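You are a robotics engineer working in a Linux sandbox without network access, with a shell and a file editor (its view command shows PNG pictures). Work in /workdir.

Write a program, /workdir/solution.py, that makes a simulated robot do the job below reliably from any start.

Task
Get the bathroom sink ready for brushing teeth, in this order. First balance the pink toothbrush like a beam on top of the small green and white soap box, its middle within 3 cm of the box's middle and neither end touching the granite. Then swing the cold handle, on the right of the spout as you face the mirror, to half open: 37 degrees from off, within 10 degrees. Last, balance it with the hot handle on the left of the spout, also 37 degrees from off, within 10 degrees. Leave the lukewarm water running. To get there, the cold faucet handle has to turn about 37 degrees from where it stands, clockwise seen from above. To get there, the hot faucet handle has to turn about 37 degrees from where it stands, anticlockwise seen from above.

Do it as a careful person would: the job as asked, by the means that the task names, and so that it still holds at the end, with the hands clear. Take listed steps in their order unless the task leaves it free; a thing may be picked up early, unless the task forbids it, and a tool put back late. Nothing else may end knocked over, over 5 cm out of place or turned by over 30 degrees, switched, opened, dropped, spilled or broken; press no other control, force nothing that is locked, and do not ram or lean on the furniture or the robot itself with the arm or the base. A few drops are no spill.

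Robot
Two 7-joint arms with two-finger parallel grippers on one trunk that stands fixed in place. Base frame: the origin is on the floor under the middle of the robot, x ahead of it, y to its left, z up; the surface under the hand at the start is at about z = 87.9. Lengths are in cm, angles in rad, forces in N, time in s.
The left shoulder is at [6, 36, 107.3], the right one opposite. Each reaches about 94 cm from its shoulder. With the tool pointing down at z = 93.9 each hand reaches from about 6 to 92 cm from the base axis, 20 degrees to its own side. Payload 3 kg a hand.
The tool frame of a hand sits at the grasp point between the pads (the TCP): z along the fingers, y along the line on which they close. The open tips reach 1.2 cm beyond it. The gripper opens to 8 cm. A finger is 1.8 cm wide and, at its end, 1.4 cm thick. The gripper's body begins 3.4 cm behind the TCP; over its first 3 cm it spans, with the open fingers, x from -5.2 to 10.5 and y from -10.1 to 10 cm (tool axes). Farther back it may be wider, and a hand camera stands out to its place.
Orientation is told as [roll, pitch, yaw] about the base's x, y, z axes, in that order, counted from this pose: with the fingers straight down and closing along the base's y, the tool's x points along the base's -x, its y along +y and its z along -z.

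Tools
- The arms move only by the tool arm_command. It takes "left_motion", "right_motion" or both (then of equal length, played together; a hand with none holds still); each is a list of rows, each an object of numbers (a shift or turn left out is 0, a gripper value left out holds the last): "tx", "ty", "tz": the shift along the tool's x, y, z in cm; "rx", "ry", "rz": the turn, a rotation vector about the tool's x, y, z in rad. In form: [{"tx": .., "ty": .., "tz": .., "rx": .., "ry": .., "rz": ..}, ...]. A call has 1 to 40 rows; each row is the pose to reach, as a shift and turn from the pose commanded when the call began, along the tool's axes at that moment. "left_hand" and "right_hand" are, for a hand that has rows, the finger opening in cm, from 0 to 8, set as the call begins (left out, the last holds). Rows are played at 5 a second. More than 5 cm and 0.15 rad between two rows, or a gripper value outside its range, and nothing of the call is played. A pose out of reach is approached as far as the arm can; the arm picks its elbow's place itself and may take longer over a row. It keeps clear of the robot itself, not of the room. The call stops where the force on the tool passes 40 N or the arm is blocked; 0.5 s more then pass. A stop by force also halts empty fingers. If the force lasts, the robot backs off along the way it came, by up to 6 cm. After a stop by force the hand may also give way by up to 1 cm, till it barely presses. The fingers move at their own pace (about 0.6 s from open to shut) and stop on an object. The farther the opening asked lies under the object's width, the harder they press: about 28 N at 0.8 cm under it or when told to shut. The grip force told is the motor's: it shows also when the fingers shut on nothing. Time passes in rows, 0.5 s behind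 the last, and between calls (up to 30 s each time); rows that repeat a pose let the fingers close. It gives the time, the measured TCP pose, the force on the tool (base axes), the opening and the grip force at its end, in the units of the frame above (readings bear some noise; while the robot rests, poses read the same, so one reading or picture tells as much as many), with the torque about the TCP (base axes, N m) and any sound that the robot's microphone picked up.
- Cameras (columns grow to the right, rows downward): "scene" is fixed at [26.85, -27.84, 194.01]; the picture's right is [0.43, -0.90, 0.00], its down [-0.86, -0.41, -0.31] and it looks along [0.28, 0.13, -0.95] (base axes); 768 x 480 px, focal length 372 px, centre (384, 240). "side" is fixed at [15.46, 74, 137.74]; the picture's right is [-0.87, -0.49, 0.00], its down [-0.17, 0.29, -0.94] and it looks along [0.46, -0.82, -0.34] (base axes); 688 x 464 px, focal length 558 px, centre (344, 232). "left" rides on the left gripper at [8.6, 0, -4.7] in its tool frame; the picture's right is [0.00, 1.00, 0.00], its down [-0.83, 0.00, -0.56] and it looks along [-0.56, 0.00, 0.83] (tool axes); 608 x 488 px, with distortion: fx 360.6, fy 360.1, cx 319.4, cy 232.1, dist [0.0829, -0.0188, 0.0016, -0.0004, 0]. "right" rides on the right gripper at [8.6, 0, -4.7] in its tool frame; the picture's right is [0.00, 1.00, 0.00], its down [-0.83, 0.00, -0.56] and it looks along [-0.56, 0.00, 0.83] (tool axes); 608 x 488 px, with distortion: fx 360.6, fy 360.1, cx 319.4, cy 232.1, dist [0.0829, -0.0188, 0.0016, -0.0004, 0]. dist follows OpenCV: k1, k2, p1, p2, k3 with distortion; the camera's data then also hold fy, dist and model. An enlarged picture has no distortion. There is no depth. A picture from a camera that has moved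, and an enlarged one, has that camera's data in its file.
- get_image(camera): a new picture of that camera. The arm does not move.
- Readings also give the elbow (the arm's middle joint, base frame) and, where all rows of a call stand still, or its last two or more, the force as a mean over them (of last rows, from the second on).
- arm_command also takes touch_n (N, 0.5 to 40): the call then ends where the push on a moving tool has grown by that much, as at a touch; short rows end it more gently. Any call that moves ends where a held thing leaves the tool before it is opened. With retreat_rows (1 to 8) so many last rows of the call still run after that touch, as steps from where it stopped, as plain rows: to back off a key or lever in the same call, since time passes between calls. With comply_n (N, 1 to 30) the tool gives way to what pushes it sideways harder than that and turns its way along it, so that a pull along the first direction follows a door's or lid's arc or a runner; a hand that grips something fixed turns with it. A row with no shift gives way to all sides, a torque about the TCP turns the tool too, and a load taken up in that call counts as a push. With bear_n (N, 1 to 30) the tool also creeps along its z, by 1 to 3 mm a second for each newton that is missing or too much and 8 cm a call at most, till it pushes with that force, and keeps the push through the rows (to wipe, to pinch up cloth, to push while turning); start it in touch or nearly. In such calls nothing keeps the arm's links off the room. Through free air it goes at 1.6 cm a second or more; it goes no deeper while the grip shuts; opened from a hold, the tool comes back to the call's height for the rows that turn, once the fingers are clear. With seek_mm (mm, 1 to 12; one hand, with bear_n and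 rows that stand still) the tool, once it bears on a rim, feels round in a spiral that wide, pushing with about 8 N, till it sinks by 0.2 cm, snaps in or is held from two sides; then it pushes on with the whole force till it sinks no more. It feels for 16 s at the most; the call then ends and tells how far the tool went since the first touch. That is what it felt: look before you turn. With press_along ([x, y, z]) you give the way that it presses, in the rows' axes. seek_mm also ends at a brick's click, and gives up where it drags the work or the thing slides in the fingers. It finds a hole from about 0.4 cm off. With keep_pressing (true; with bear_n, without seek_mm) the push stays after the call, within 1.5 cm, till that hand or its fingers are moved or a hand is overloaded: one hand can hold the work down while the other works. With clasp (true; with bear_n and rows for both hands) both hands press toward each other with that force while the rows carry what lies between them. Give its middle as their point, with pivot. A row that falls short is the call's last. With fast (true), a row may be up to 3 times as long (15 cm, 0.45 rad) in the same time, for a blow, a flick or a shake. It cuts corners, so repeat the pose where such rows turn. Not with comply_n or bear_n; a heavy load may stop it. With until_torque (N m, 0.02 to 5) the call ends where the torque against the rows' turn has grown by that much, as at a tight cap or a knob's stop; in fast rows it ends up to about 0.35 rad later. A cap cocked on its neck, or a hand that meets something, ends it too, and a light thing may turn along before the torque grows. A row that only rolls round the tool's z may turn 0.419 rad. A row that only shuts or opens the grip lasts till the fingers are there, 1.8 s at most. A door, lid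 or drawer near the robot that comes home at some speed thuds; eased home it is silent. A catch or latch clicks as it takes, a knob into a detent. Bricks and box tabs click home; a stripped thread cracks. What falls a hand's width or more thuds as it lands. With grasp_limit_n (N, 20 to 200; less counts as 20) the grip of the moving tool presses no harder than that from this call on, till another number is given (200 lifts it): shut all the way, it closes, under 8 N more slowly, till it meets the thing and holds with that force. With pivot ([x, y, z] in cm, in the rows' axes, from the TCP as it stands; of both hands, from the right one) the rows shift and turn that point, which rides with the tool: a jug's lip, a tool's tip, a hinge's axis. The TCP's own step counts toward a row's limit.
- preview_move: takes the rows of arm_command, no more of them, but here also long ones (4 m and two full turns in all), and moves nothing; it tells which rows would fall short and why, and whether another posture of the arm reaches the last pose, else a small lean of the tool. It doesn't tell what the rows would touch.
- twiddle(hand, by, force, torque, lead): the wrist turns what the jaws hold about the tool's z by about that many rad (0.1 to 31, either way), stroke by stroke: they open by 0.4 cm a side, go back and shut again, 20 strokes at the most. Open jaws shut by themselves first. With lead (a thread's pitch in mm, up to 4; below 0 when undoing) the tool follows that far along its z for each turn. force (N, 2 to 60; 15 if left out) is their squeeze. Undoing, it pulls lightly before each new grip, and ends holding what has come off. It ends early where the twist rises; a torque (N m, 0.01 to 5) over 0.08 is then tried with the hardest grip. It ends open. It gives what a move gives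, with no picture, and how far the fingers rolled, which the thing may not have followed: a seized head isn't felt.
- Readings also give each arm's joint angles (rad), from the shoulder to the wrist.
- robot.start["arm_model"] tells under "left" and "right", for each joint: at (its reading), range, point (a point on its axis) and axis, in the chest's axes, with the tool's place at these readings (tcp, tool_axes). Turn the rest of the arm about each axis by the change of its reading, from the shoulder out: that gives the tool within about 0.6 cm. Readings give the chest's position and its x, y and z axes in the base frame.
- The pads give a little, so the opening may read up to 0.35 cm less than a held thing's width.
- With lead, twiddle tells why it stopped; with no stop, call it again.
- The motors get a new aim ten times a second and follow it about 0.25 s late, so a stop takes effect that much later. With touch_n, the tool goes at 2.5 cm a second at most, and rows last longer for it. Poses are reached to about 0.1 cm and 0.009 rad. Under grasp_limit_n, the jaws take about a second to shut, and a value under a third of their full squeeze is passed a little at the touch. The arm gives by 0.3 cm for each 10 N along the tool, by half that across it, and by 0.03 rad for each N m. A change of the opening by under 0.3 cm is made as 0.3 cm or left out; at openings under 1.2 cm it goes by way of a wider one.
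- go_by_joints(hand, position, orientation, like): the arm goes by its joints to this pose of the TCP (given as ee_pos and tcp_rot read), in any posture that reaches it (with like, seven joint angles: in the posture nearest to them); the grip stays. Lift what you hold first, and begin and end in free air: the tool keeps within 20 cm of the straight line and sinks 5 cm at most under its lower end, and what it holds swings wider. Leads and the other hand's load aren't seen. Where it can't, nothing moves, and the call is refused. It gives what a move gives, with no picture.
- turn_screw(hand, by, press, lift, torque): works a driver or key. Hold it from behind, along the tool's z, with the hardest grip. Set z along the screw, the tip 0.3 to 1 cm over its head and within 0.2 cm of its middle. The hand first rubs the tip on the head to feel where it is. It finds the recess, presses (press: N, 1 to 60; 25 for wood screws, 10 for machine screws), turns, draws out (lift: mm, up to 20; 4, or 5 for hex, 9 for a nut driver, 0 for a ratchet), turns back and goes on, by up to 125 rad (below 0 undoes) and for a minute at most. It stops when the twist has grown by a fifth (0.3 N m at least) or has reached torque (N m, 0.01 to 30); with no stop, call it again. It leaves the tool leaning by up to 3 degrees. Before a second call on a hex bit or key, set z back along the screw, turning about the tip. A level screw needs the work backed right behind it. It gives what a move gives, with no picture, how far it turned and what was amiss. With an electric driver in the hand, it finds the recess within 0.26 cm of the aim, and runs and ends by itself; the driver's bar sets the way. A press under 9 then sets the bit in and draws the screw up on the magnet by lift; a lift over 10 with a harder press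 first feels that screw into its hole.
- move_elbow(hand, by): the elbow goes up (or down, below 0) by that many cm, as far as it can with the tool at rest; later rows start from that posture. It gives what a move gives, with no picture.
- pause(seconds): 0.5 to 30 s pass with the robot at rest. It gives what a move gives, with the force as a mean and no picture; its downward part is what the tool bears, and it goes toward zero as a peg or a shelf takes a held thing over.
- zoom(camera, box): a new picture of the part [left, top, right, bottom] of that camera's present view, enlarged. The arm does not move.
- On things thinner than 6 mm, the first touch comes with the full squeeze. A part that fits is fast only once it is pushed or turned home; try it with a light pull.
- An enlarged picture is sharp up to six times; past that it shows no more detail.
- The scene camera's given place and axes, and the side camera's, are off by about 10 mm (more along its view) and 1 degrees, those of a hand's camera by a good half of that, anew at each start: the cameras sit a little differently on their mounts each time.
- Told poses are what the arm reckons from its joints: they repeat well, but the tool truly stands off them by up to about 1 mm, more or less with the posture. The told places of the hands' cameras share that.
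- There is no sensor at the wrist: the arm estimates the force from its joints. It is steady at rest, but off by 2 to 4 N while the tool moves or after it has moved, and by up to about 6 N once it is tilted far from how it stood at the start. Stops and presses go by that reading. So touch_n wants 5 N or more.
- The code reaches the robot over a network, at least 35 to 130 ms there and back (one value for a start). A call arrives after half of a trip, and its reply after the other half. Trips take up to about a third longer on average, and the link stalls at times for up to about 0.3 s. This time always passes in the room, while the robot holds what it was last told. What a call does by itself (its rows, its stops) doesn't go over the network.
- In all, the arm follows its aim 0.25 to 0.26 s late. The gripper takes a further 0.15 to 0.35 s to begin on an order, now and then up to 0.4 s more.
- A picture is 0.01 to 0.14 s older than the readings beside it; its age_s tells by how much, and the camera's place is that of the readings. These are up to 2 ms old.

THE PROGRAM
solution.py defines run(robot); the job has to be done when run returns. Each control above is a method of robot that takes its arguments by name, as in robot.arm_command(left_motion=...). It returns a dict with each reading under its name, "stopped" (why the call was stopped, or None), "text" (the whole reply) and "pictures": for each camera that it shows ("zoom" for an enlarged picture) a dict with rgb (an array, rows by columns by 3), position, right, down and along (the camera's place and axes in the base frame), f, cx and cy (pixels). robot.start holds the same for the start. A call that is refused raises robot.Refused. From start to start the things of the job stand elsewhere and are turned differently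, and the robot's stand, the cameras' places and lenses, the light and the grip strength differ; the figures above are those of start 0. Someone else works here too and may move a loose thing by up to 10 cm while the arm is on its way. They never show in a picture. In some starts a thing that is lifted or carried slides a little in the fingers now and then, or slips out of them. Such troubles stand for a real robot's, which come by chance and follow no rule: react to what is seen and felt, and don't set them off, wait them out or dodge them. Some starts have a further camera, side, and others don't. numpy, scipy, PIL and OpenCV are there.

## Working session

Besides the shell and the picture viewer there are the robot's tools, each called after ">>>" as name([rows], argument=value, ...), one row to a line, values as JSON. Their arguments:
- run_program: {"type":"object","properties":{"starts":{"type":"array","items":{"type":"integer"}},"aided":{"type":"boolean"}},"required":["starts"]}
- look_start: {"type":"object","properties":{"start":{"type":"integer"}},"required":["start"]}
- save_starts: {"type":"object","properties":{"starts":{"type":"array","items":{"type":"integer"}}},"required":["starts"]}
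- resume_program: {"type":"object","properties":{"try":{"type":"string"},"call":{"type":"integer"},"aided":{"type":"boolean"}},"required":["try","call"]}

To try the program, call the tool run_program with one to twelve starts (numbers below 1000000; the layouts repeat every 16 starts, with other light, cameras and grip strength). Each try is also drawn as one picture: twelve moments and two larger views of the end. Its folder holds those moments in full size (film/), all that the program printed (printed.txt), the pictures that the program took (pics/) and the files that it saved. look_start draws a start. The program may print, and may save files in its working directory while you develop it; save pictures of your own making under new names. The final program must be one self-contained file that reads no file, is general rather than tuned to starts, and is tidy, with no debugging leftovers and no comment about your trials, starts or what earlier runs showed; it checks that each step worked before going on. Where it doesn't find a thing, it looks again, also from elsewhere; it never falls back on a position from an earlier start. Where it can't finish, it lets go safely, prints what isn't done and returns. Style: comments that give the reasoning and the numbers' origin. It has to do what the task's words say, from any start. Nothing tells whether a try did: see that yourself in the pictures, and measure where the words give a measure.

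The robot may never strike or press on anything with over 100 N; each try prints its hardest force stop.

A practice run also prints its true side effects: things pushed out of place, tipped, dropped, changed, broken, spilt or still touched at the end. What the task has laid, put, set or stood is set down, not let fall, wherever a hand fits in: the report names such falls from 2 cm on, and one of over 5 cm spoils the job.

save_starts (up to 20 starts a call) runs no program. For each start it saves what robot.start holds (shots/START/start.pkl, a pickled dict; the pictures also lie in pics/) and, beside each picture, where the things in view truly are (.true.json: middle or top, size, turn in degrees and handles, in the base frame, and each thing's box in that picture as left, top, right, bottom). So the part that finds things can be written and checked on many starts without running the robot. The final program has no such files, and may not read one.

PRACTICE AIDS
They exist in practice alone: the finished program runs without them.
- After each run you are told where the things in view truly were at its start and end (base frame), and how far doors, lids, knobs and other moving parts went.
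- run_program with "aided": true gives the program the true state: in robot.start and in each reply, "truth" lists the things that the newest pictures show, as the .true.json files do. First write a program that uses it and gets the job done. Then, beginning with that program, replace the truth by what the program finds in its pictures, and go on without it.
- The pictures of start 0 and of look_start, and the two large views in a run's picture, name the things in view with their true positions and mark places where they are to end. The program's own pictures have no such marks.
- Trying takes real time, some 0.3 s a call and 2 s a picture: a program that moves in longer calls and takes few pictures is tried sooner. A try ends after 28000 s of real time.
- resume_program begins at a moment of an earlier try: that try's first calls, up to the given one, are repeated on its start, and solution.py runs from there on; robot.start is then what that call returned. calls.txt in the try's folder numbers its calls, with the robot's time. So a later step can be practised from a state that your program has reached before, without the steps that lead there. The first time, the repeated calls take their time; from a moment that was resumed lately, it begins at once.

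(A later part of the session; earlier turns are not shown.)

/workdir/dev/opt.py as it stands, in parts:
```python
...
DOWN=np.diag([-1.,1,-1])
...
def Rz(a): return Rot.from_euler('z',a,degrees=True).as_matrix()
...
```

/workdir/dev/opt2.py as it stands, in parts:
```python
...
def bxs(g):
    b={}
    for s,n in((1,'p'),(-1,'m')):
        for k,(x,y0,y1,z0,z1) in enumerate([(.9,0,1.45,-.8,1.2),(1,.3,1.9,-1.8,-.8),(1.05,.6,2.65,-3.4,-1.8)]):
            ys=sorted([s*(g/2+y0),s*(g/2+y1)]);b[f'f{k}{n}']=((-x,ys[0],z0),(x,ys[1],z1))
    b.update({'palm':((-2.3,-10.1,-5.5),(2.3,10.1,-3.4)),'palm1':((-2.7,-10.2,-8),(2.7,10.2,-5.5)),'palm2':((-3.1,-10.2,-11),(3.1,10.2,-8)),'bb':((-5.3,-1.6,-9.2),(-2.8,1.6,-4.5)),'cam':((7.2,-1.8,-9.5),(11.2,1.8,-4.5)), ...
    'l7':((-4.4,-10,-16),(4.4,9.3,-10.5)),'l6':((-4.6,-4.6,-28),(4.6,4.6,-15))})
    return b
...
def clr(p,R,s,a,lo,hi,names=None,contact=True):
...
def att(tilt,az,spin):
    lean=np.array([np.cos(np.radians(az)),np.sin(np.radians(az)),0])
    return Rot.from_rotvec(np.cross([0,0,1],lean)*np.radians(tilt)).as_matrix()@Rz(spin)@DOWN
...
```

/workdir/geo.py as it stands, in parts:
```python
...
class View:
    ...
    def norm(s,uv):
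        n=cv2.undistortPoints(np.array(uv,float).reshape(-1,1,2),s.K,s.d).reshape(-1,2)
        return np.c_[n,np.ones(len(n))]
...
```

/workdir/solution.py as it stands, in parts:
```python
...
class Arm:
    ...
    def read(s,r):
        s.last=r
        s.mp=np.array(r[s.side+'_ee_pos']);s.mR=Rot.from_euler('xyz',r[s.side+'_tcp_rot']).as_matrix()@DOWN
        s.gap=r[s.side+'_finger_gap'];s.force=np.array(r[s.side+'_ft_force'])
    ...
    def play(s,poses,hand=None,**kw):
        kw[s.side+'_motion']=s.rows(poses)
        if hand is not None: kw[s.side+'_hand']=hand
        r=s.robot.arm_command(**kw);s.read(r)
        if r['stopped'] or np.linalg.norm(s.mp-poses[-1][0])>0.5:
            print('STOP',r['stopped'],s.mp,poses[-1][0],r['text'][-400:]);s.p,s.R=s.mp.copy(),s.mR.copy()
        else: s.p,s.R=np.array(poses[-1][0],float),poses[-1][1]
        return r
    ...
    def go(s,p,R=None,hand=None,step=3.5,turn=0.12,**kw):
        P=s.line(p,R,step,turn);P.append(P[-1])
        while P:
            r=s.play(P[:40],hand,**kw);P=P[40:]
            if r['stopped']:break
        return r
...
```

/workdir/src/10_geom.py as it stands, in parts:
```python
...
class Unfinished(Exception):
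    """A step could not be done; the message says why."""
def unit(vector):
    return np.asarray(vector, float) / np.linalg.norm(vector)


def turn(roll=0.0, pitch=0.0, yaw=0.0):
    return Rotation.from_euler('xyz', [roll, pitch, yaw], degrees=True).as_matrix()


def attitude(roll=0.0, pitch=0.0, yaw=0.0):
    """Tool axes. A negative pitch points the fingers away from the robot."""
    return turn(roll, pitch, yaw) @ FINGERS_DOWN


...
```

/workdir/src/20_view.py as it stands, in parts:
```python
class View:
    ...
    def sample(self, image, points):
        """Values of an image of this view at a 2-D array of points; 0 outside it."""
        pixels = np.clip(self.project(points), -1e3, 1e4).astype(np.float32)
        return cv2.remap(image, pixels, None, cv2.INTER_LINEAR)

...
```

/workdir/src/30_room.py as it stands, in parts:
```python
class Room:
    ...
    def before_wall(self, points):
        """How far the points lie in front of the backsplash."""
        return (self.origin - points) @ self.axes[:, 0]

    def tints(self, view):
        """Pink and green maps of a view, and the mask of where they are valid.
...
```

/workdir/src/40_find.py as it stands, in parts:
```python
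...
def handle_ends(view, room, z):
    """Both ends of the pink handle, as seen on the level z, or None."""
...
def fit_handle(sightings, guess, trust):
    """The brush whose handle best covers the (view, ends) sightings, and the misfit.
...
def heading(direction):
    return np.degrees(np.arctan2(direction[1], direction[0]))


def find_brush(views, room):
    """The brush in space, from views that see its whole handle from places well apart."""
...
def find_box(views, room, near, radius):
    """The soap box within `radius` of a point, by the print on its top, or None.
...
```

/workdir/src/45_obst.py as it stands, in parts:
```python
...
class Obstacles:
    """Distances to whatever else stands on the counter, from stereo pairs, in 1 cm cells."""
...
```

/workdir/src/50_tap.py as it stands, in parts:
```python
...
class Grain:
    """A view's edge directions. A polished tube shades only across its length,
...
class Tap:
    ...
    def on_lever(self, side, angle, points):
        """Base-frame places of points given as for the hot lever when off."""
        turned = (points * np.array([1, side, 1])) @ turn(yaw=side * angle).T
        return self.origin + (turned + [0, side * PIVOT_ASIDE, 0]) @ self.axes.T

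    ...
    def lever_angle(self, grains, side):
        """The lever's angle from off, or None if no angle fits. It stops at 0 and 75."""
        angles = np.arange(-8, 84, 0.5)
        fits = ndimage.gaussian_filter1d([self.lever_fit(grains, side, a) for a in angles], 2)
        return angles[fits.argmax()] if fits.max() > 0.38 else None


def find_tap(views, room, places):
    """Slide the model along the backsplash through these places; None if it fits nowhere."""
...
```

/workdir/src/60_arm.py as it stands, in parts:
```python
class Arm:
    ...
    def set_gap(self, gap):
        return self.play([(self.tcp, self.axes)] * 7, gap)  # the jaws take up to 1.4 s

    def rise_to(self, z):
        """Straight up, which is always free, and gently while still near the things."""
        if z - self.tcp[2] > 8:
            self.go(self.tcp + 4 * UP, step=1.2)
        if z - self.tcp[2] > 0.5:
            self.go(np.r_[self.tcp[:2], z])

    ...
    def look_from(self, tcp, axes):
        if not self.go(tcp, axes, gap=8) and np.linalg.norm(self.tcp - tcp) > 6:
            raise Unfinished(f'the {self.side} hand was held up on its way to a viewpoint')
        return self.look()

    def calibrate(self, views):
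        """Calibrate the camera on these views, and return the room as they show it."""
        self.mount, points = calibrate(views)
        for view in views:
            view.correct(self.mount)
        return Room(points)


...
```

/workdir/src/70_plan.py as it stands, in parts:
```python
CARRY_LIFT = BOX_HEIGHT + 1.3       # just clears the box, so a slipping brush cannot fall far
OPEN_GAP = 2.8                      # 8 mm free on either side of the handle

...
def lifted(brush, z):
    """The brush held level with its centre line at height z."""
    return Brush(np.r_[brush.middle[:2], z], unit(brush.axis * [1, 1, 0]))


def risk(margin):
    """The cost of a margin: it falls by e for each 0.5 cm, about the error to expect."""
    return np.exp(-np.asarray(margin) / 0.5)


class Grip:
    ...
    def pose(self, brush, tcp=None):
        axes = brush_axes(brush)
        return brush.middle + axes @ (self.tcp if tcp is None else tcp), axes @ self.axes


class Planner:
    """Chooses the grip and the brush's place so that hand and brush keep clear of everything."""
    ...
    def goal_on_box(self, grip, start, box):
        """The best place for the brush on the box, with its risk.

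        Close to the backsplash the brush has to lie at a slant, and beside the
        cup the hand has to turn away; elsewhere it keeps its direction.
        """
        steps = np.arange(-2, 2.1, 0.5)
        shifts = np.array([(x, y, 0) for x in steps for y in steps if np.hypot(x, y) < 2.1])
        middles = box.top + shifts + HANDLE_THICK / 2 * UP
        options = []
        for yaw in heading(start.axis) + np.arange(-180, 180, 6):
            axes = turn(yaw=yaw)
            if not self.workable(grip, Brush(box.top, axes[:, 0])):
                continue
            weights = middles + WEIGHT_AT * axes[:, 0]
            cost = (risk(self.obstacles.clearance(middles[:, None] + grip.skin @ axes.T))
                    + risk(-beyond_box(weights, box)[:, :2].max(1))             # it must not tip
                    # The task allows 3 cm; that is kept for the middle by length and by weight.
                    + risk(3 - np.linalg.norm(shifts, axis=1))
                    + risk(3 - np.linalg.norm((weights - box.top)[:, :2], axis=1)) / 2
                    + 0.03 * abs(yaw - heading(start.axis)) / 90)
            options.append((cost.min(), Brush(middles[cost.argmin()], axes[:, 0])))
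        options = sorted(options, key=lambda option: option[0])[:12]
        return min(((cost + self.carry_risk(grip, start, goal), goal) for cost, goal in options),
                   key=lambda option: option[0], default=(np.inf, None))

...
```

View /workdir/v/a.png

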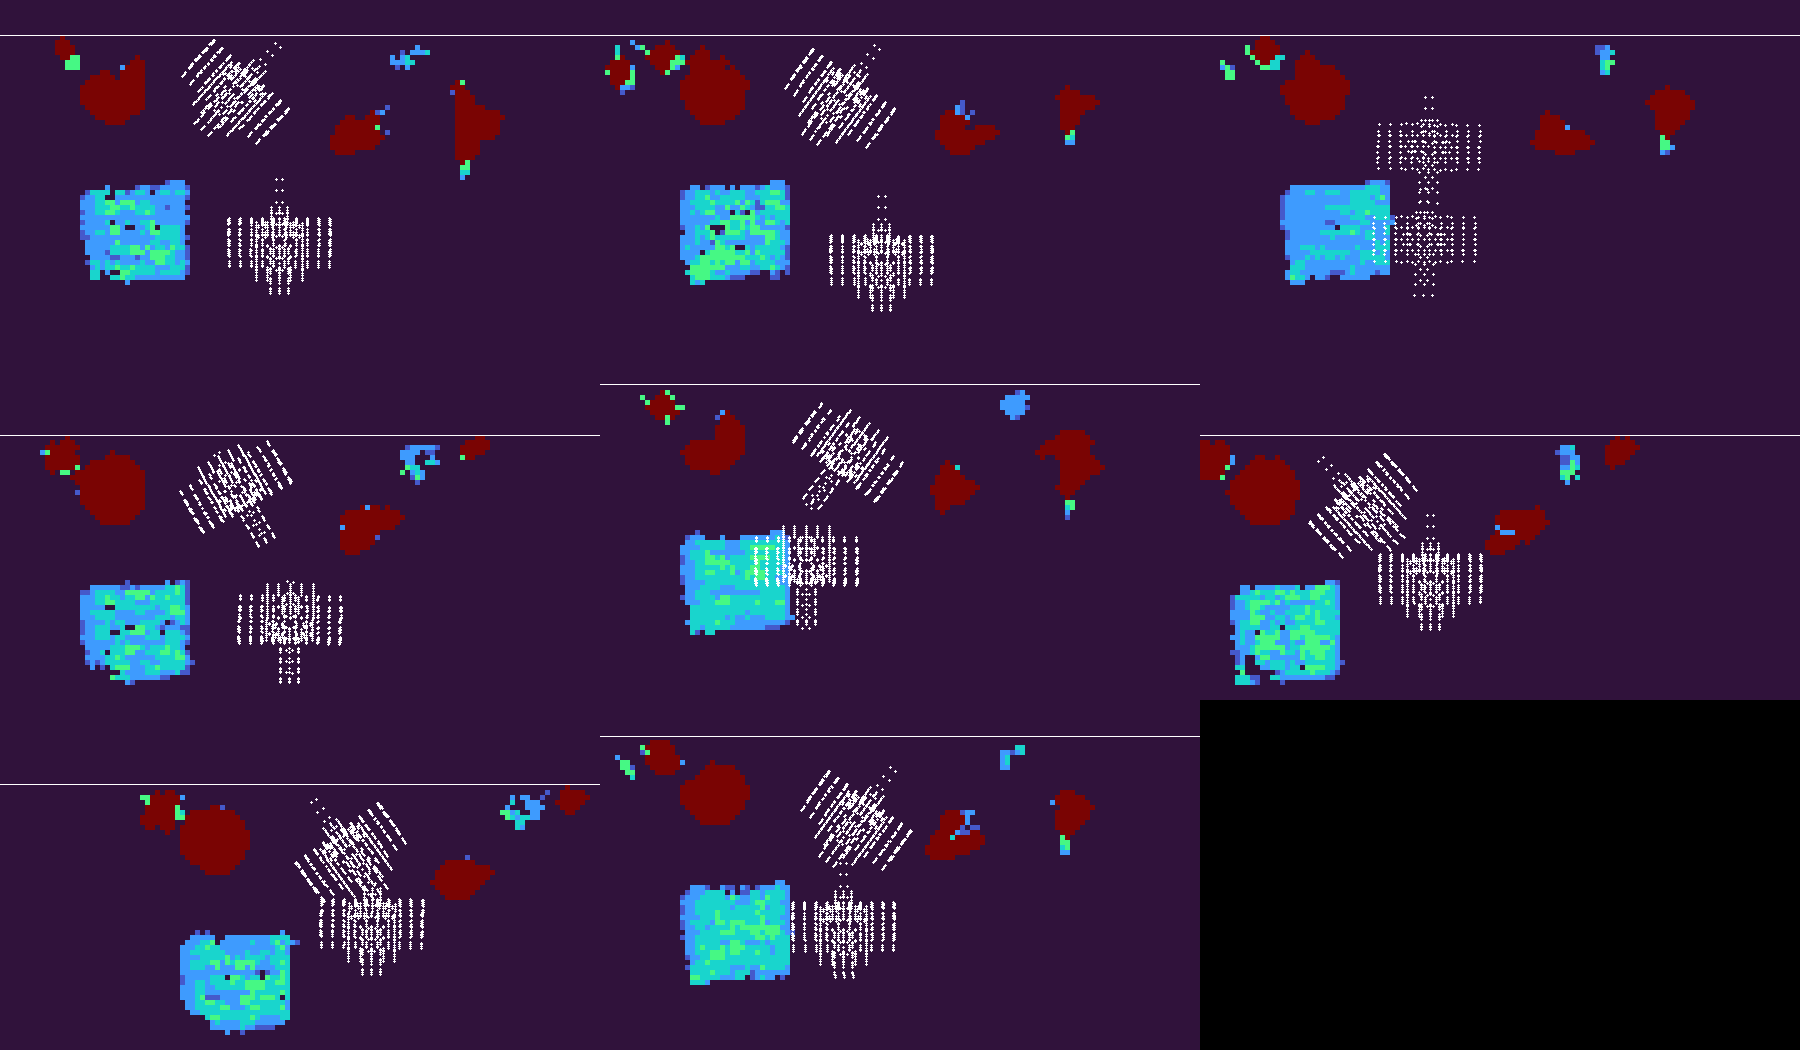

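```bash
cd /workdir; sed -n 1,60p dev/opt2.py | cut -c1-220; cat > dev/opt5.py <<'E'
import sys;sys.path.insert(0,'dev')
from opt2 import *
from scipy.spatial.transform import Rotation as Rot
def pose3(s,R,r,a,g,fs,gap,sense):
    along=Rz(s*a)@np.array([-.08,s,0]);along/=np.linalg.norm(along)
    c=Rz(s*a)@np.array([-.075*r,s*r,9.7])+[0,5.2*s,0]
    n=np.cross(along,R[:,2]);n/=np.linalg.norm(n);n*=np.sign(n@(Rz(s*a)@[1,0,0]))*sense
    hy,cy=(1.45,0) if fs==0 else (.72,fs*(g/2+.72))
    return c+n*(.9*abs(n@R[:,0])+hy*abs(n@R[:,1])+.55+gap)-R[:,1]*cy
for s,R,g,fs,up in((-1,att(42,142,84),8,-1,[-.9,.35,1]),(1,Rot.from_euler('y',-25,degrees=True).as_matrix()@DOWN,0,0,[-.4,0,1])):
    b=bxs(g);lo=np.array([v[0] for v in b.values()]);hi=np.array([v[1] for v in b.values()]);up=np.array(up)/np.linalg.norm(up)
    for sense,aa in((1,(0,20,37)),(-1,(37,45,55,65))):
        for a in aa:
            o=[clr(pose3(s,R,4.9,a,g,fs,.6,sense)+up*k,R,s,a,lo,hi,list(b)) for k in(0,2,4,8,15)]
            print(s,sense,a,[f'{a}/{b}{c}' if c<e else f'{d}/W{e}' for a,b,c,d,e in o])
E
python3 dev/opt5.py
```

```text
import sys;sys.path.insert(0,'dev')
from opt import *
from scipy.optimize import differential_evolution
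def bxs(g):
    b={}
    for s,n in((1,'p'),(-1,'m')):
        for k,(x,y0,y1,z0,z1) in enumerate([(.9,0,1.45,-.8,1.2),(1,.3,1.9,-1.8,-.8),(1.05,.6,2.65,-3.4,-1.8)]):
            ys=sorted([s*(g/2+y0),s*(g/2+y1)]);b[f'f{k}{n}']=((-x,ys[0],z0),(x,ys[1],z1))
    b.update({'palm':((-2.3,-10.1,-5.5),(2.3,10.1,-3.4)),'palm1':((-2.7,-10.2,-8),(2.7,10.2,-5.5)),'palm2':((-3.1,-10.2,-11),(3.1,10.2,-8)),'bb':((-5.3,-1.6,-9.2),(-2.8,1.6,-4.5)),'cam':((7.2,-1.8,-9.5),(11.2,1.8,-4.5)),
    'l7':((-4.4,-10,-16),(4.4,9.3,-10.5)),'l6':((-4.6,-4.6,-28),(4.6,4.6,-15))})
    return b
CI=np.array(list(itertools.product((0,1),repeat=3)))
def clr(p,R,s,a,lo,hi,names=None,contact=True):
    other=lever(-s,0 if s<0 else 37);own=lever(s,a)
    Sx=np.r_[S0,other,own];q=(Sx[:,:3]-p)@R
    e=np.maximum(lo[:,None]-q,q-hi[:,None]);D=np.linalg.norm(np.maximum(e,0),axis=2)+np.minimum(e.max(2),0)-Sx[:,3]
    D[[0,1,3,4],-7:]+=2.5;D[[2,5],-7:]+=1.2;D[6:,-7:]+=.7
    C=np.where(CI[None],hi[:,None],lo[:,None])@R.T+p
    W=np.minimum(np.minimum(6.7-C[...,0],np.hypot(np.maximum(5.2-C[...,0],0),np.maximum(C[...,2]-10.4,0))+np.minimum(0,np.maximum(5.2-C[...,0],C[...,2]-10.4))),C[...,2]).min(1)
    if names:
        Nx=N0+['other']*7+['own']*7
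        i,j=np.unravel_index(D.argmin(),D.shape);return (names[i],Nx[j],round(float(D.min()),1),names[W.argmin()],round(float(W.min()),1))
    return min(D.min(),W.min())
def att(tilt,az,spin):
    lean=np.array([np.cos(np.radians(az)),np.sin(np.radians(az)),0])
    return Rot.from_rotvec(np.cross([0,0,1],lean)*np.radians(tilt)).as_matrix()@Rz(spin)@DOWN
def pose2(s,R,r,a,depth,g,fs,gap):
    along=Rz(s*a)@np.array([-.08,s,0]);along/=np.linalg.norm(along)
    c=Rz(s*a)@np.array([-.075*r,s*r,np.interp(r,[2,3.5,4.8],[9.3,9.65,9.7])])+[0,5.2*s,0]
    n=np.cross(along,R[:,2]);sn=np.linalg.norm(n);n/=sn;n*=np.sign(n@(Rz(s*a)@[1,0,0]))
    hy,cy=(1.45,0) if fs==0 else (.72,fs*(g/2+.72))
    sup=.9*abs(n@R[:,0])+hy*abs(n@R[:,1])
    return c+n*(sup+.55+gap)-R[:,2]*depth-R[:,1]*cy,n@(Rz(s*a)@[1,0,0]),sn
def sc(x,s,fs,detail=False):
    tilt,az,spin,frac,r,r2,depth,g,ax,ay=x
    if fs==0:g=0
    b=bxs(g);lo=np.array([v[0] for v in b.values()]);hi=np.array([v[1] for v in b.values()])
    R0=att(tilt,az,spin);out=[];pen=0
    for a,gap,back in((0,.5,0),(0,.5,1.5),(0,.5,3),(0,.5,6),(14,0,0),(27,0,0),(40,0,0)):
        R=Rz(s*a*frac)@R0
        p,eff,sn=pose2(s,R,r+(r2-r)*a/40,a,depth,g,fs,gap);pen+=max(0,EFF-eff)*3+max(0,.65-sn)*3
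        up=np.array([ax,ay,1.]);up/=np.linalg.norm(up)
        out.append(clr(p+up*back,R,s,a,lo,hi,list(b) if detail else None))
    return out if detail else -min(out)+pen
EFF=.6
if __name__=='__main__':
    for fs,sp in eval(sys.argv[1]):
        r=differential_evolution(sc,[(0,75),(60,270),sp,(-1,1.5),(3.2,6.2),(3.2,6.2),(-.5,.4),(2.5,8),(-1,.2),(-.5,1)],args=(-1,fs),maxiter=70,popsize=8,seed=1,polish=False)
        print(fs,round(-r.fun,2),r.x.round(2));print('   ',sc(r.x,-1,fs,True),flush=True)
-1 1 0 ['cam/bottle1.3', 'bb/spout1.7', 'bb/spout2.2', 'palm/nozzle3.4', 'f0m/nozzle5.4']
-1 1 20 ['f0m/bottle1.3', 'f0m/bottle2.1', 'palm/nozzle2.2', 'f0m/nozzle3.1', 'f0m/nozzle6.3']
-1 1 37 ['f0m/bottle1.6', 'bb/spout2.4', 'palm/nozzle2.4', 'f0m/nozzle3.5', 'f0m/nozzle7.5']
-1 -1 37 ['bb/spout-0.7', 'bb/spout-0.2', 'bb/spout1.5', 'f0m/spout5.1', 'f0p/spout9.6']
-1 -1 45 ['bb/spout-1.2', 'bb/spout-0.2', 'bb/spout1.7', 'f0m/spout4.7', 'f0m/spout9.6']
-1 -1 55 ['bb/spout-1.7', 'bb/spout0.2', 'bb/spout2.1', 'f0m/spout4.2', 'f0m/spout9.6']
-1 -1 65 ['bb/spout-1.3', 'bb/spout0.7', 'f0m/spout2.2', 'f0m/spout3.7', 'f0m/spout9.5']
1 1 0 ['palm/spout2.1', 'bb/W3.0', 'bb/W3.7', 'bb/W5.2', 'bb/W7.8']
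1 1 20 ['palm/spout2.1', 'f0m/own3.7', 'bb/W5.2', 'palm2/spray6.2', 'palm1/spray6.8']
1 1 37 ['palm/spout2.0', 'f0m/own3.5', 'f0m/own5.1', 'palm2/spray5.5', 'palm/spray6.2']
1 -1 37 ['palm/spout0.7', 'palm/spout2.7', 'f0m/spout4.4', 'f0m/spout6.5', 'palm/spray8.2']
1 -1 45 ['palm/spout1.0', 'palm/spout2.9', 'f0m/spout3.6', 'f0m/spout6.1', 'palm/spray9.1']
1 -1 55 ['palm/spout1.2', 'f0m/spout2.2', 'f0m/spout2.8', 'f0m/spout5.7', 'palm/spray10.1']
1 -1 65 ['f2m/spout0.5', 'f0m/spout1.2', 'f0m/spout2.1', 'f0m/spout5.4', 'palm/spray11.1']
```

```bash
cd /workdir; python3 - <<'E'
s=open('src/70_plan.py').read()
s=s.replace('''        steps = np.arange(-2, 2.1, 0.5)
        shifts = np.array([(x, y, 0) for x in steps for y in steps if np.hypot(x, y) < 2.1])
''','''        steps = np.arange(-4, 5) * 0.38
        shifts = np.array([(x, y, 0) for x in steps for y in steps if np.hypot(x, y) < OFF_CENTRE - 0.25])
''')
old=s[s.index("                    # The task allows 3 cm"):s.index("            options.append((cost.min()")]
new='''                    # The middle by length and the one by weight both stay near the box's.
                    + risk(3 - np.linalg.norm(shifts, axis=1))
                    + risk(3 - np.linalg.norm((weights - box.top)[:, :2], axis=1)) / 2
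                    + 0.1 * abs(yaw - heading(start.axis)) / 90)
'''
s=s.replace(old,new)
s=s.replace("OPEN_GAP = 2.8 ","""# The brush's middle lies 2.35 cm above the box's, which leaves this of the task's 3 cm sideways.
OFF_CENTRE = 1.85
OPEN_GAP = 2.8 """)
open('src/70_plan.py','w').write(s)
E
cat > src/80_brush.py <<'E'
# The hands travel 37 cm over the counter (told to be at about 87.9), which clears
# the tallest thing on it, the 32 cm towel stand.
TRAVEL_Z = 125.0
TOUCH = 7.0                 # N; the force reading drifts by up to 4 N on the move


class BrushJob:
    """Step one, by the right hand: look, take the brush, lay it on the box, look again."""

    def __init__(self, arm):
        self.arm, self.room = arm, None

    def run(self):
        problem = 'no attempt was made'
        for attempt in range(9):
            pairs = self.survey(aside=(0, 4, -4)[attempt % 3])
            views = [view for pair in pairs for view in pair]
            brush = find_brush(views, self.room)
            box = find_box(views, self.room, (self.room.origin[0] - 30, self.arm.start[1] - 20), 40)
            print('survey', attempt, self.room.counter, self.room.origin, brush, box)
            if brush is None or box is None:
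                problem = f'the {"soap box" if box is None else "toothbrush"} was not found'
                continue
            # Late on, 3 cm sideways will do rather than handling the brush once more.
            if self.balanced(brush, box, OFF_CENTRE if attempt < 4 else 2.8):
                return
            planner = Planner(self.arm, self.room, Obstacles(pairs, self.room, brush, box))
            plan = planner.plan(brush, box)
            if plan is None or attempt == 8:
                problem = 'no clear way was found' if plan is None else 'it did not stay on the box'
                continue
            print('plan', planner.cost, plan[0].tcp, plan[0].axes[:, 2], plan[1:])
            self.transfer(planner, brush, box, *plan)
            self.arm.rise_to(TRAVEL_Z)
        raise Unfinished(problem)

    def survey(self, aside):
        """Stereo pairs of the counter right of where the hand started, differently
        turned so that they calibrate the camera. `aside` shifts them to see anew."""
        def pair(x, y, pitch, yaw):
            tcp, axes = np.array([x, self.arm.start[1] + y + aside, TRAVEL_Z]), attitude(0, pitch, yaw)
            return [self.arm.look_from(tcp + shift * axes[:, 1], axes) for shift in (3, -3)]

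        pairs = [pair(36, -4, 15, -15), pair(46, -12, -15, -25), pair(38, -24, 10, 25), pair(42, -28, 30, -10)]
        if self.room is None:
            self.room = self.arm.calibrate([view for views in pairs for view in views])
        return pairs + [pair(self.room.origin[0] - 24, -18, 8, 0)]

    def balanced(self, brush, box, off_centre):
        """Level on the box's top, near its middle, and both ends free of the backsplash."""
        ends = brush.middle + np.outer([-BRUSH_HALF, BRUSH_HALF], brush.axis)
        return (abs(ends[:, 2] - box.top[2] - HANDLE_THICK / 2).max() < 0.8
                and np.linalg.norm((brush.middle - box.top)[:2]) < off_centre
                and self.room.before_wall(ends).min() > 0.2 + HANDLE_WIDTH / 2 * abs(brush.axis @ self.room.axes[:, 1]))

    def holding(self):
        return 0.6 < self.arm.gap < 1.7         # the handle is 1.25 cm wide, 0.9 on its side

    def transfer(self, planner, brush, box, grip, goal, on_box):
        """One go at moving the brush. It ends with the fingers open, whatever happens."""
        arm = self.arm
        brush = self.pick(grip, brush)
        print('picked', brush, arm.gap)
        if brush is None:
            return
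        high = arm.tcp[2] - grip.pose(brush)[0][2]      # if the counter stopped the fingers early
        arrived = self.carry(planner, grip, brush, step=1.2) and self.carry(planner, grip, goal)
        if arrived and on_box:
            goal = self.follow_box(planner, grip, goal, box)
            arrived = goal is not None
        if not arrived and self.holding():              # back to where it came from
            goal = lifted(brush, planner.carry_z - CARRY_LIFT)
            self.carry(planner, grip, goal)
        if self.holding():
            tcp, axes = grip.pose(goal)
            arm.go(np.r_[arm.tcp[:2], tcp[2] + max(high, 0) + 0.05], axes, step=0.35, touch_n=TOUCH)
            print('set down', arm.tcp, tcp, arm.gap)
        arm.set_gap(OPEN_GAP)

    def pick(self, grip, brush):
        """Take the handle; returns the brush as taken, or None if it was not where expected."""
        arm = self.arm
        tcp, axes = grip.pose(brush, grip.viewpoint)
        if not arm.go(np.r_[tcp[:2], TRAVEL_Z], axes, gap=OPEN_GAP):
            return None
        for _ in range(3):      # until a close look agrees: someone may have moved it meanwhile
            if not arm.go(*grip.pose(brush, grip.viewpoint)):
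                return None
            view = arm.look()
            ends = handle_ends(view, self.room, brush.middle[2])
            if ends is None:
                return None
            expected, brush = brush, fit_handle([(view, ends)], brush, 100)[0]
            moved = np.linalg.norm(brush.middle - expected.middle) + 9 * np.linalg.norm(brush.axis - expected.axis)
            print('close look', brush, moved)
            if moved > 2:       # the plan no longer holds
                return None
            if moved < 0.6:
                break

        tcp, axes = grip.pose(brush)
        if not arm.go(tcp + 1.6 * UP, axes, step=1.5):
            return None
        if not arm.go(tcp, axes, step=0.35, touch_n=TOUCH):
            if abs(arm.tcp - tcp).max() > 0.6:          # on something, rather than on the counter
                return None
            arm.go(arm.tcp + 0.15 * UP)
        view = arm.look()
        line = brush.middle + np.outer(grip.tcp[0] + np.linspace(-0.8, 0.8, 9), brush.axis)
        if view.sample(self.room.tints(view)[0], line[None]).mean() < 0.5:      # not between the pads
            return None
        arm.set_gap(0)
        if self.holding():
            return brush
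        arm.set_gap(OPEN_GAP)
        return None

    def carry(self, planner, grip, over, step=2.0):
        """Bring the held brush over this place; False if hindered or if it slipped out."""
        return self.arm.go(*grip.pose(lifted(over, planner.carry_z)), step=step) and self.holding()

    def follow_box(self, planner, grip, goal, box):
        """See that the box is still under the brush and follow it if it was moved.
        Returns the goal that the brush then hovers over, or None."""
        arm = self.arm
        for _ in range(3):
            seen = find_box([arm.look()], self.room, box.top, 12)
            if seen is None:            # from farther back the camera takes in more
                tcp, axes = arm.tcp, arm.axes
                if not arm.go(tcp + 8 * UP - 4 * self.room.axes[:, 0], step=2):
                    return None
                seen = find_box([arm.look()], self.room, box.top, 12)
                if not arm.go(tcp, axes, step=2) or seen is None:
                    return None
            print('box', seen, box)
            if np.linalg.norm(seen.top - box.top) < 0.5 and abs((seen.yaw - box.yaw + 90) % 180 - 90) < 15:
                return goal
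            box = seen
            cost, goal = planner.goal_on_box(grip, goal, box)
            if cost > 2 or not self.carry(planner, grip, goal):
                return None
        return None


E
cat > src/85_lever.py <<'E'
HALF_OPEN = 37.0
PUSH_AT = np.array([(-0.37, 4.9, 9.7), (-0.45, 5.9, 9.7)])      # on the lever, and farther out
LEVER_RADIUS = 0.55

# A fingertip goes in behind the lever and draws it forward; the lever stays where it is left.
# There are only 5 cm to the wall, and a soap bottle stands right of the tap. So the hand
# leans over the basin, and for the cold lever it reaches across the spout, wide open, and
# hooks with one finger. A model of hand, tap and bottle leaves 1.3 cm free all the way.
# `finger` and `half` are the pushing part's centre and half thickness along the tool's y.
Hook = namedtuple('Hook', 'axes gap finger half way_out')
HOOKS = {COLD: Hook(turn(yaw=142) @ attitude(pitch=42, yaw=-58), 8, -4.72, 0.72, unit([-0.9, 0.35, 1])),
         HOT: Hook(attitude(pitch=-25), 0, 0, 1.45, unit([-0.4, 0, 1]))}


class TapJob:
    """Steps two and three, by the left hand: swing a lever, then measure it."""

    def __init__(self, arm):
        self.arm = arm
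        self.tap, self.grains = None, None

    def locate(self):
        def look(x, y, pitch, yaw):
            return self.arm.look_from(np.array([x, self.arm.start[1] + y, TRAVEL_Z]), attitude(0, pitch, yaw))

        views = [look(36, 0, 15, 0), look(46, 4, -12, -25), look(42, -10, 4, 25)]
        room = self.arm.calibrate(views)
        for y, yaw in ((-6, 0), (-14, -25), (2, 25), (-22, 0)):     # until the tap shows
            views.append(look(room.origin[0] - 22, y, 8, yaw))
            room = self.arm.calibrate(views)
            for some in (views, views[-1:]):
                self.tap = self.tap or find_tap(some, room, self.arm.start[1] + np.arange(-50, 40, 0.4))
            if self.tap:
                close = self.close_looks()
                room = self.arm.calibrate(views + close)
                rough = (self.tap.origin - room.origin) @ room.axes[:, 1]
                self.tap = find_tap(close, room, rough + np.arange(-2, 2, 0.05))
                self.grains = [Grain(view) for view in close]
            if self.tap:
                print('tap', self.tap.origin, room.yaw)
                return
            self.arm.rise_to(TRAVEL_Z)
        raise Unfinished('the tap was not found')

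    def close_looks(self, height=28):
        """Both levers from above, from either side of the spout; the bottles reach 20 cm."""
        return [self.arm.look_from(self.tap.origin + self.tap.axes @ [-9, y, height], self.tap.axes @ FINGERS_DOWN)
                for y in (-6, 6)]

    def angle(self, side):
        """The lever's angle in the latest pictures, or in new ones if they do not tell."""
        for height in (31, 34, None):
            angle = self.tap.lever_angle(self.grains, side)
            if angle is not None:
                return angle
            if height:
                self.grains = [Grain(view) for view in self.close_looks(height)]
        raise Unfinished('the lever could not be made out')

    def hook_pose(self, side, angle, slack):
        """The pose with the finger `slack` cm behind the lever standing at this angle."""
        hook = HOOKS[side]
        axes = self.tap.axes @ hook.axes
        contact, farther = self.tap.on_lever(side, angle, PUSH_AT)
        behind = unit(np.cross(farther - contact, axes[:, 2]))
        behind *= np.sign(behind @ self.tap.axes @ turn(yaw=side * angle)[:, 0])
        finger = abs(behind @ axes[:, :2]) @ [0.9, hook.half]       # its reach towards the lever
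        return contact + (LEVER_RADIUS + finger + slack) * behind - hook.finger * axes[:, 1], axes

    def swing(self, side, start, end):
        """Draw the lever from one angle to another and leave the way the hand came."""
        arm, way_out = self.arm, self.tap.axes @ HOOKS[side].way_out
        tcp, axes = self.hook_pose(side, start, 0.6)
        if not arm.go(tcp + 22 * way_out, axes, gap=HOOKS[side].gap):
            return
        if arm.go(tcp + 6 * way_out, axes, step=2.5) and arm.go(tcp, axes, step=1, touch_n=TOUCH + 1):
            arc = [self.hook_pose(side, angle, 0) for angle in np.linspace(start, end, 11)]
            arm.play(arc + arc[-1:])
            reached = min(np.linspace(start, end, 41),
                          key=lambda angle: np.linalg.norm(self.hook_pose(side, angle, 0)[0] - arm.tcp))
            arm.go(*self.hook_pose(side, reached, 0.7), step=0.4)
        arm.go(arm.tcp + 6 * way_out, axes, step=1.5)
        arm.go(arm.tcp + 16 * way_out, axes)

    def half_open(self, side):
        """The lever is only ever drawn forward (from the front the hand would meet the
        spout), so it is brought up to the angle, and nudged on if it stays short."""
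        # The lever's give and play cost about a degree. Off reads a few degrees high,
        # as the backsplash's foot then runs along the lever in the picture.
        aim, angle = HALF_OPEN + 1, self.angle(side)
        for _ in range(4):
            print('lever', side, angle)
            if angle > HALF_OPEN - 5:
                break
            self.swing(side, angle - 1 if angle > 9 else 0, aim)
            self.grains = [Grain(view) for view in self.close_looks()]
            angle = self.angle(side)
            if angle > HALF_OPEN - 12:
                aim += HALF_OPEN - angle
        if abs(angle - HALF_OPEN) > 9:
            raise Unfinished(f'the lever stands at {angle:.0f} degrees')


E
cat > src/90_run.py <<'E'
def withdraw(arm, aside):
    """Up and back to the counter's front, clear of everything."""
    arm.rise_to(TRAVEL_Z)
    arm.go(np.array([36, arm.start[1] + aside, TRAVEL_Z]), FINGERS_DOWN)


def run(robot):
    right, left = Arm(robot, 'right'), Arm(robot, 'left')
    tap_job = TapJob(left)
    to_do = ['balancing the toothbrush', 'half opening the cold lever', 'half opening the hot lever']
    try:
        right.rise_to(TRAVEL_Z)
        left.rise_to(TRAVEL_Z)
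        BrushJob(right).run()
        to_do.pop(0)
        withdraw(right, -15)
        tap_job.locate()
        tap_job.half_open(COLD)
        to_do.pop(0)
        tap_job.half_open(HOT)
        tap_job.half_open(COLD)     # only looks, unless the cold lever was disturbed
        withdraw(left, 0)
    except (Unfinished, robot.Refused) as problem:
        print(f'Not done: {", ".join(to_do)} ({problem}).')
        withdraw(right, -15)
        withdraw(left, 0)
E
cat > build.sh <<'E'
cd /workdir; cat src/*.py > solution.py; python3 -m pyflakes solution.py 2>/dev/null; python3 -c "import solution"; wc -l solution.py
E
sh build.sh; python3 - <<'E'
import sys;sys.path.insert(0,'/workdir')
from solution import *
lean=np.array([np.cos(np.radians(142)),np.sin(np.radians(142)),0])
A=Rotation.from_rotvec(np.cross([0,0,1],lean)*np.radians(42)).as_matrix()@turn(yaw=84)@FINGERS_DOWN
print(abs(A-HOOKS[COLD].axes).max()); print(Rotation.from_matrix(A@FINGERS_DOWN).as_euler('xyz',degrees=True))
print(abs(A-turn(yaw=142)@turn(pitch=42)@turn(yaw=-58)@FINGERS_DOWN).max())
E
```

```text
1000 solution.py
0.5972253073862115
[-37.36484431  20.76802431  76.9086673 ]
3.642919299551295e-16
```

```bash
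cd /workdir; sed -i 's/Hook(turn(yaw=142) @ attitude(pitch=42, yaw=-58), 8/Hook(attitude(-37.4, 20.8, 76.9), 8/' src/85_lever.py; sh build.sh; wc -l src/*
```

```text
1000 solution.py
   15 src/00_head.py
    9 src/05_const.py
   37 src/10_geom.py
  136 src/20_view.py
   49 src/30_room.py
  128 src/40_find.py
   56 src/45_obst.py
   72 src/50_tap.py
   89 src/60_arm.py
  136 src/70_plan.py
  144 src/80_brush.py
  103 src/85_lever.py
   26 src/90_run.py
 1000 total
```

>>> run_program(starts=[0,8])

```text
start 0: the program ran to its end; ended at 470 s after 337 calls; force stops 0; side effects: none; picture: runs/009_start0/film.png
truly, at the start (base frame, cm): pink toothbrush middle [45.1, -45.8, 88.6], turned 180.0 degrees; bar soap box middle [76.4, -39.8, 89.5], turned -61.0 degrees; cold faucet handle middle [77.7, 16.2, 94.4], turned to 0.0 degrees (shut 0.0, open 75.0); hot faucet handle middle [77.7, 28.9, 94.4], turned to 0.0 degrees (shut 0.0, open 75.0); orange washcloth middle [43.5, -17.3, 89.0], its own corners [[52.5, -7.1, 88.2], [50.9, -6.8, 88.7], [50.9, -6.5, 89.3], [52.6, -8.7, 89.7]], 27% lying open; bathroom spray trigger middle [64.4, 51.7, 108.7], turned to -0.0 degrees (shut 0.0, open 22.0); mini hair clip middle [60.0, -14.4, 88.4], turned -170.0 degrees; mini hair clip jaw middle [60.0, -14.0, 88.4], turned to -0.0 degrees (shut 0.0, open 55.0); tall plastic cup middle [71.5, -12.6, 96.3], turned -125.0 degrees; mini hair clip jaw middle [56.5, -9.3, 88.4], turned to -0.0 degrees (shut 0.0, open 55.0); mini hair clip middle [56.9, -9.4, 88.4], turned -110.0 degrees; blue soap pump middle [74.7, 7.1, 107.2], slid to -0.0 (shut 0.0, open 1.3); lilac soap pump middle [78.4, -2.1, 104.4], slid to -0.0 (shut 0.0, open 1.3); sink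 drain lift rod middle [80.9, 22.6, 95.1], slid to -0.0 (shut 0.0, open 2.4); bathroom spray middle [66.3, 55.0, 100.9], turned -30.0 degrees; blue soap bottle middle [75.2, 6.5, 96.1], turned -145.0 degrees
truly, at the end (base frame, cm): pink toothbrush middle [46.0, -55.2, 88.6], turned 174.0 degrees; bar soap box middle [76.4, -39.8, 89.5], turned -61.0 degrees; cold faucet handle middle [77.7, 16.2, 94.4], turned to 0.0 degrees (shut 0.0, open 75.0); hot faucet handle middle [77.7, 28.9, 94.4], turned to 0.0 degrees (shut 0.0, open 75.0); orange washcloth middle [43.5, -17.3, 89.0], its own corners [[52.5, -7.1, 88.2], [50.9, -6.8, 88.7], [50.9, -6.5, 89.3], [52.6, -8.7, 89.7]], 27% lying open; bathroom spray trigger middle [64.4, 51.7, 108.7], turned to -0.0 degrees (shut 0.0, open 22.0); paper towel roll middle [63.4, -61.4, 102.3], turned 180.0 degrees; wipes tub lid middle [55.7, 62.7, 109.4], turned to -0.0 degrees (shut 0.0, open 120.0)
truly, parts that move: cold faucet handle turns from 0 (shut) to 75 (open) degrees: 0 at the start, 0 to 0 on the way, 0 at the end; hot faucet handle turns from 0 (shut) to 75 (open) degrees: 0 at the start, 0 to 0 on the way, 0 at the end; bathroom spray trigger turns from 0 (shut) to 22 (open) degrees: -0 at the start, -0 to -0 on the way, -0 at the end; mini hair clip jaw turns from 0 (shut) to 55 (open) degrees: -0 at the start, -0 to -0 on the way, -0 at the end; mini hair clip jaw turns from 0 (shut) to 55 (open) degrees: -0 at the start, -0 to -0 on the way, -0 at the end; blue soap pump slides from 0 (shut) to 13 (open) mm: -0 at the start, -0 to -0 on the way, -0 at the end; lilac soap pump slides from 0 (shut) to 13 (open) mm: -0 at the start, -0 to -0 on the way, -0 at the end; sink drain lift rod slides from 0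 (shut) to 24 (open) mm: -0 at the start, -0 to -0 on the way, -0 at the end
-0.67294269, -0.        ])), True)
close look Brush(middle=array([ 46.14309174, -55.17580746,  88.36392178]), axis=array([ 9.94160985e-01, -1.07907072e-01, -7.59315045e-07])) 0.13572030184533143
picked Brush(middle=array([ 46.14309174, -55.17580746,  88.36392178]), axis=array([ 9.94160985e-01, -1.07907072e-01, -7.59315045e-07])) 1.22
box Box(top=array([ 75.00392318, -32.28      ,  91.11393045]), yaw=84) Box(top=array([ 76.20392318, -39.88      ,  91.11393045]), yaw=300)
box Box(top=array([ 69.40392318, -38.08      ,  91.11393045]), yaw=210) Box(top=array([ 75.00392318, -32.28      ,  91.11393045]), yaw=84)
box Box(top=array([ 73.40392318, -38.48      ,  91.11393045]), yaw=252) Box(top=array([ 69.40392318, -38.08      ,  91.11393045]), yaw=210)
set down [ 45.34 -55.09  89.6 ] [ 45.34776295 -55.0894818   89.47482809] 1.22
survey 7 87.91393044633827 [82.80392318  0.         87.91393045] Brush(middle=array([ 45.92538142, -55.19958569,  88.36392374]), axis=array([ 9.93788383e-01, -1.11286340e-01, -5.25252211e-07])) Box(top=array([ 76.20392318, -39.88      ,  91.11393045]), yaw=300)
plan 0.4271393752468605 [-0.8         0.          1.11089764] [ 0.20791169  0.         -0.9781476 ] (Brush(middle=array([ 74.68392318, -39.5       ,  91.56393045]), axis=array([ 0.73857922, -0.6741667 , -0.        ])), True)
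close look Brush(middle=array([ 45.9748279 , -55.12541118,  88.36392374]), axis=array([ 9.94158885e-01, -1.07926417e-01, -5.25252211e-07])) 0.11956750099908761
picked Brush(middle=array([ 45.9748279 , -55.12541118,  88.36392374]), axis=array([ 9.94158885e-01, -1.07926417e-01, -5.25252211e-07])) 1.22
box Box(top=array([ 75.00392318, -32.28      ,  91.11393045]), yaw=84) Box(top=array([ 76.20392318, -39.88      ,  91.11393045]), yaw=300)
box Box(top=array([ 69.40392318, -37.68      ,  91.11393045]), yaw=204) Box(top=array([ 75.00392318, -32.28      ,  91.11393045]), yaw=84)
box Box(top=array([ 76.40392318, -39.88      ,  91.11393045]), yaw=300) Box(top=array([ 69.40392318, -37.68      ,  91.11393045]), yaw=204)
set down [ 45.18 -55.07  89.54] [ 45.1795008  -55.03907005  89.47482809] 1.22
survey 8 87.91393044633827 [82.80392318  0.         87.91393045] Brush(middle=array([ 45.98335736, -55.22510607,  88.36392388]), axis=array([ 9.94141259e-01, -1.08088654e-01, -9.05501668e-08])) Box(top=array([ 76.20392318, -39.88      ,  91.11393045]), yaw=300)
Not done: balancing the toothbrush, half opening the cold lever, half opening the hot lever (it did not stay on the box).

start 8: the program ran to its end; ended at 134 s after 97 calls; force stops 0; side effects: none; picture: runs/009_start8/film.png
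truly, at the start (base frame, cm): pink toothbrush middle [38.8, -32.4, 88.6], turned 180.0 degrees; bar soap box middle [65.0, -37.1, 89.5], turned 36.0 degrees; cold faucet handle middle [67.7, 16.2, 94.4], turned to 0.0 degrees (shut 0.0, open 75.0); hot faucet handle middle [67.7, 29.0, 94.4], turned to 0.0 degrees (shut 0.0, open 75.0); lilac soap pump middle [68.4, -2.1, 104.4], slid to -0.0 (shut 0.0, open 1.3); tall plastic cup middle [61.5, -12.6, 96.3], turned -125.0 degrees; blue soap pump middle [64.7, 7.1, 107.2], slid to -0.0 (shut 0.0, open 1.3); glass spray trigger middle [66.2, 56.4, 111.5], turned to -0.0 degrees (shut 0.0, open 22.0); bathroom spray middle [56.3, 55.0, 100.9], turned -30.0 degrees; lilac soap bottle middle [69.0, -2.6, 94.7], turned -130.0 degrees; wipes tub lid middle [45.7, 62.7, 109.4], turned to -0.0 degrees (shut 0.0, open 120.0); blue soap bottle middle [65.2, 6.5, 96.1], turned -145.0 degrees; sink drain lift rod middle [70.9, 22.6, 95.1], slid to -0.0 (shut 0.0, open 2.4); wipes tub middle [45.8, 62.7, 98.4], turned -80.0 degrees; glass spray middle [67.4, 60.0, 102.3], turned -20.0 degrees; orange washcloth middle [33.5, -17.3, 89.0], its own corners [[42.5, -7.1, 88.2], [40.9, -6.8, 88.7], [40.9, -6.5, 89.3], [42.6, -8.7, 89.7]], 27% lying open
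truly, at the end (base frame, cm): pink toothbrush middle [63.3, -37.5, 91.8], turned -144.0 degrees; bar soap box middle [65.0, -37.1, 89.5], turned 36.0 degrees; cold faucet handle middle [67.0, 16.5, 94.4], turned to 40.5 degrees (shut 0.0, open 75.0); hot faucet handle middle [67.0, 28.6, 94.4], turned to 40.4 degrees (shut 0.0, open 75.0); bathroom spray trigger middle [54.4, 51.8, 108.7], turned to -0.0 degrees (shut 0.0, open 22.0); wipes tub lid middle [45.7, 62.7, 109.4], turned to -0.0 degrees (shut 0.0, open 120.0); orange washcloth middle [33.5, -17.3, 89.0], its own corners [[42.5, -7.1, 88.2], [40.9, -6.8, 88.7], [40.9, -6.5, 89.3], [42.6, -8.7, 89.7]], 27% lying open; wipes tub middle [45.8, 62.7, 98.4], turned -80.0 degrees; glass spray trigger middle [66.2, 56.4, 111.5], turned to -0.0 degrees (shut 0.0, open 22.0); bathroom spray middle [56.3, 55.0, 100.9], turned -30.0 degrees; mini hair clip middle [50.0, -14.4, 88.4], turned -170.0 degrees; tall plastic cup middle [61.5, -12.6, 96.3], turned -125.0 degrees; mini hair clip jaw middle [50.0, -14.0, 88.4], turned to -0.0 degrees (shut 0.0, open 55.0); mini hair clip jaw middle [46.5, -9.2, 88.4], turned to -0.0 degrees (shut 0.0, open 55.0); mini hair clip middle [46.9, -9.4, 88.4], turned -110.0 degrees; paper towel roll middle [53.4, -61.4, 102.3], turned 180.0 degrees
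truly, parts that move: cold faucet handle turns from 0 (shut) to 75 (open) degrees: 0 at the start, 0 to 40.5 on the way, 40.5 at the end; hot faucet handle turns from 0 (shut) to 75 (open) degrees: 0 at the start, 0 to 40.4 on the way, 40.4 at the end; lilac soap pump slides from 0 (shut) to 13 (open) mm: -0 at the start, -0 to -0 on the way, -0 at the end; blue soap pump slides from 0 (shut) to 13 (open) mm: -0 at the start, -0 to -0 on the way, -0 at the end; glass spray trigger turns from 0 (shut) to 22 (open) degrees: -0 at the start, -0 to -0 on the way, -0 at the end; wipes tub lid turns from 0 (shut) to 120 (open) degrees: -0 at the start, -0 to -0 on the way, -0 at the end; sink drain lift rod slides from 0 (shut) to 24 (open) mm: -0 at the start, -0 to -0 on the way, -0 at the end; pop-up stopper slides from 0 (shut) to 12 (open) mm: 0 at the start, 0 to 0 on the way, 0 at the end
survey 0 87.87728336722327 [72.92568485  0.         87.87728337] Brush(middle=array([ 38.69480582, -32.43736121,  88.3272799 ]), axis=array([ 1.00000000e+00,  2.07695899e-05, -4.39848923e-07])) Box(top=array([ 64.92568485, -37.06      ,  91.07728337]), yaw=36)
plan 0.18798131669034698 [-0.8   0.    0.95] [ 0.  0. -1.] (Brush(middle=array([ 63.40568485, -37.44      ,  91.52728337]), axis=array([0.80900479, 0.58780206, 0.        ])), True)
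close look Brush(middle=array([ 38.84080633, -32.38140519,  88.3272799 ]), axis=array([ 9.99999008e-01, -1.40824113e-03, -4.39848923e-07])) 0.16921718483185333
picked Brush(middle=array([ 38.84080633, -32.38140519,  88.3272799 ]), axis=array([ 9.99999008e-01, -1.40824113e-03, -4.39848923e-07])) 1.22
box Box(top=array([ 64.92568485, -37.06      ,  91.07728337]), yaw=36) Box(top=array([ 64.92568485, -37.06      ,  91.07728337]), yaw=36)
set down [ 62.84 -37.88  92.57] [ 62.75848102 -37.91024164  92.47728337] 1.22
survey 1 87.87728336722327 [72.92568485  0.         87.87728337] Brush(middle=array([ 63.64197666, -37.3278026 ,  91.5272815 ]), axis=array([8.11640658e-01, 5.84157036e-01, 2.63712183e-07])) Box(top=array([ 64.92568485, -37.06      ,  91.07728337]), yaw=36)
tap [67.54297716 22.62568986 87.66817123] 0.1524509049559436
lever -1 2.0
lever -1 41.0
lever 1 3.0
lever 1 40.0
lever -1 41.0
```

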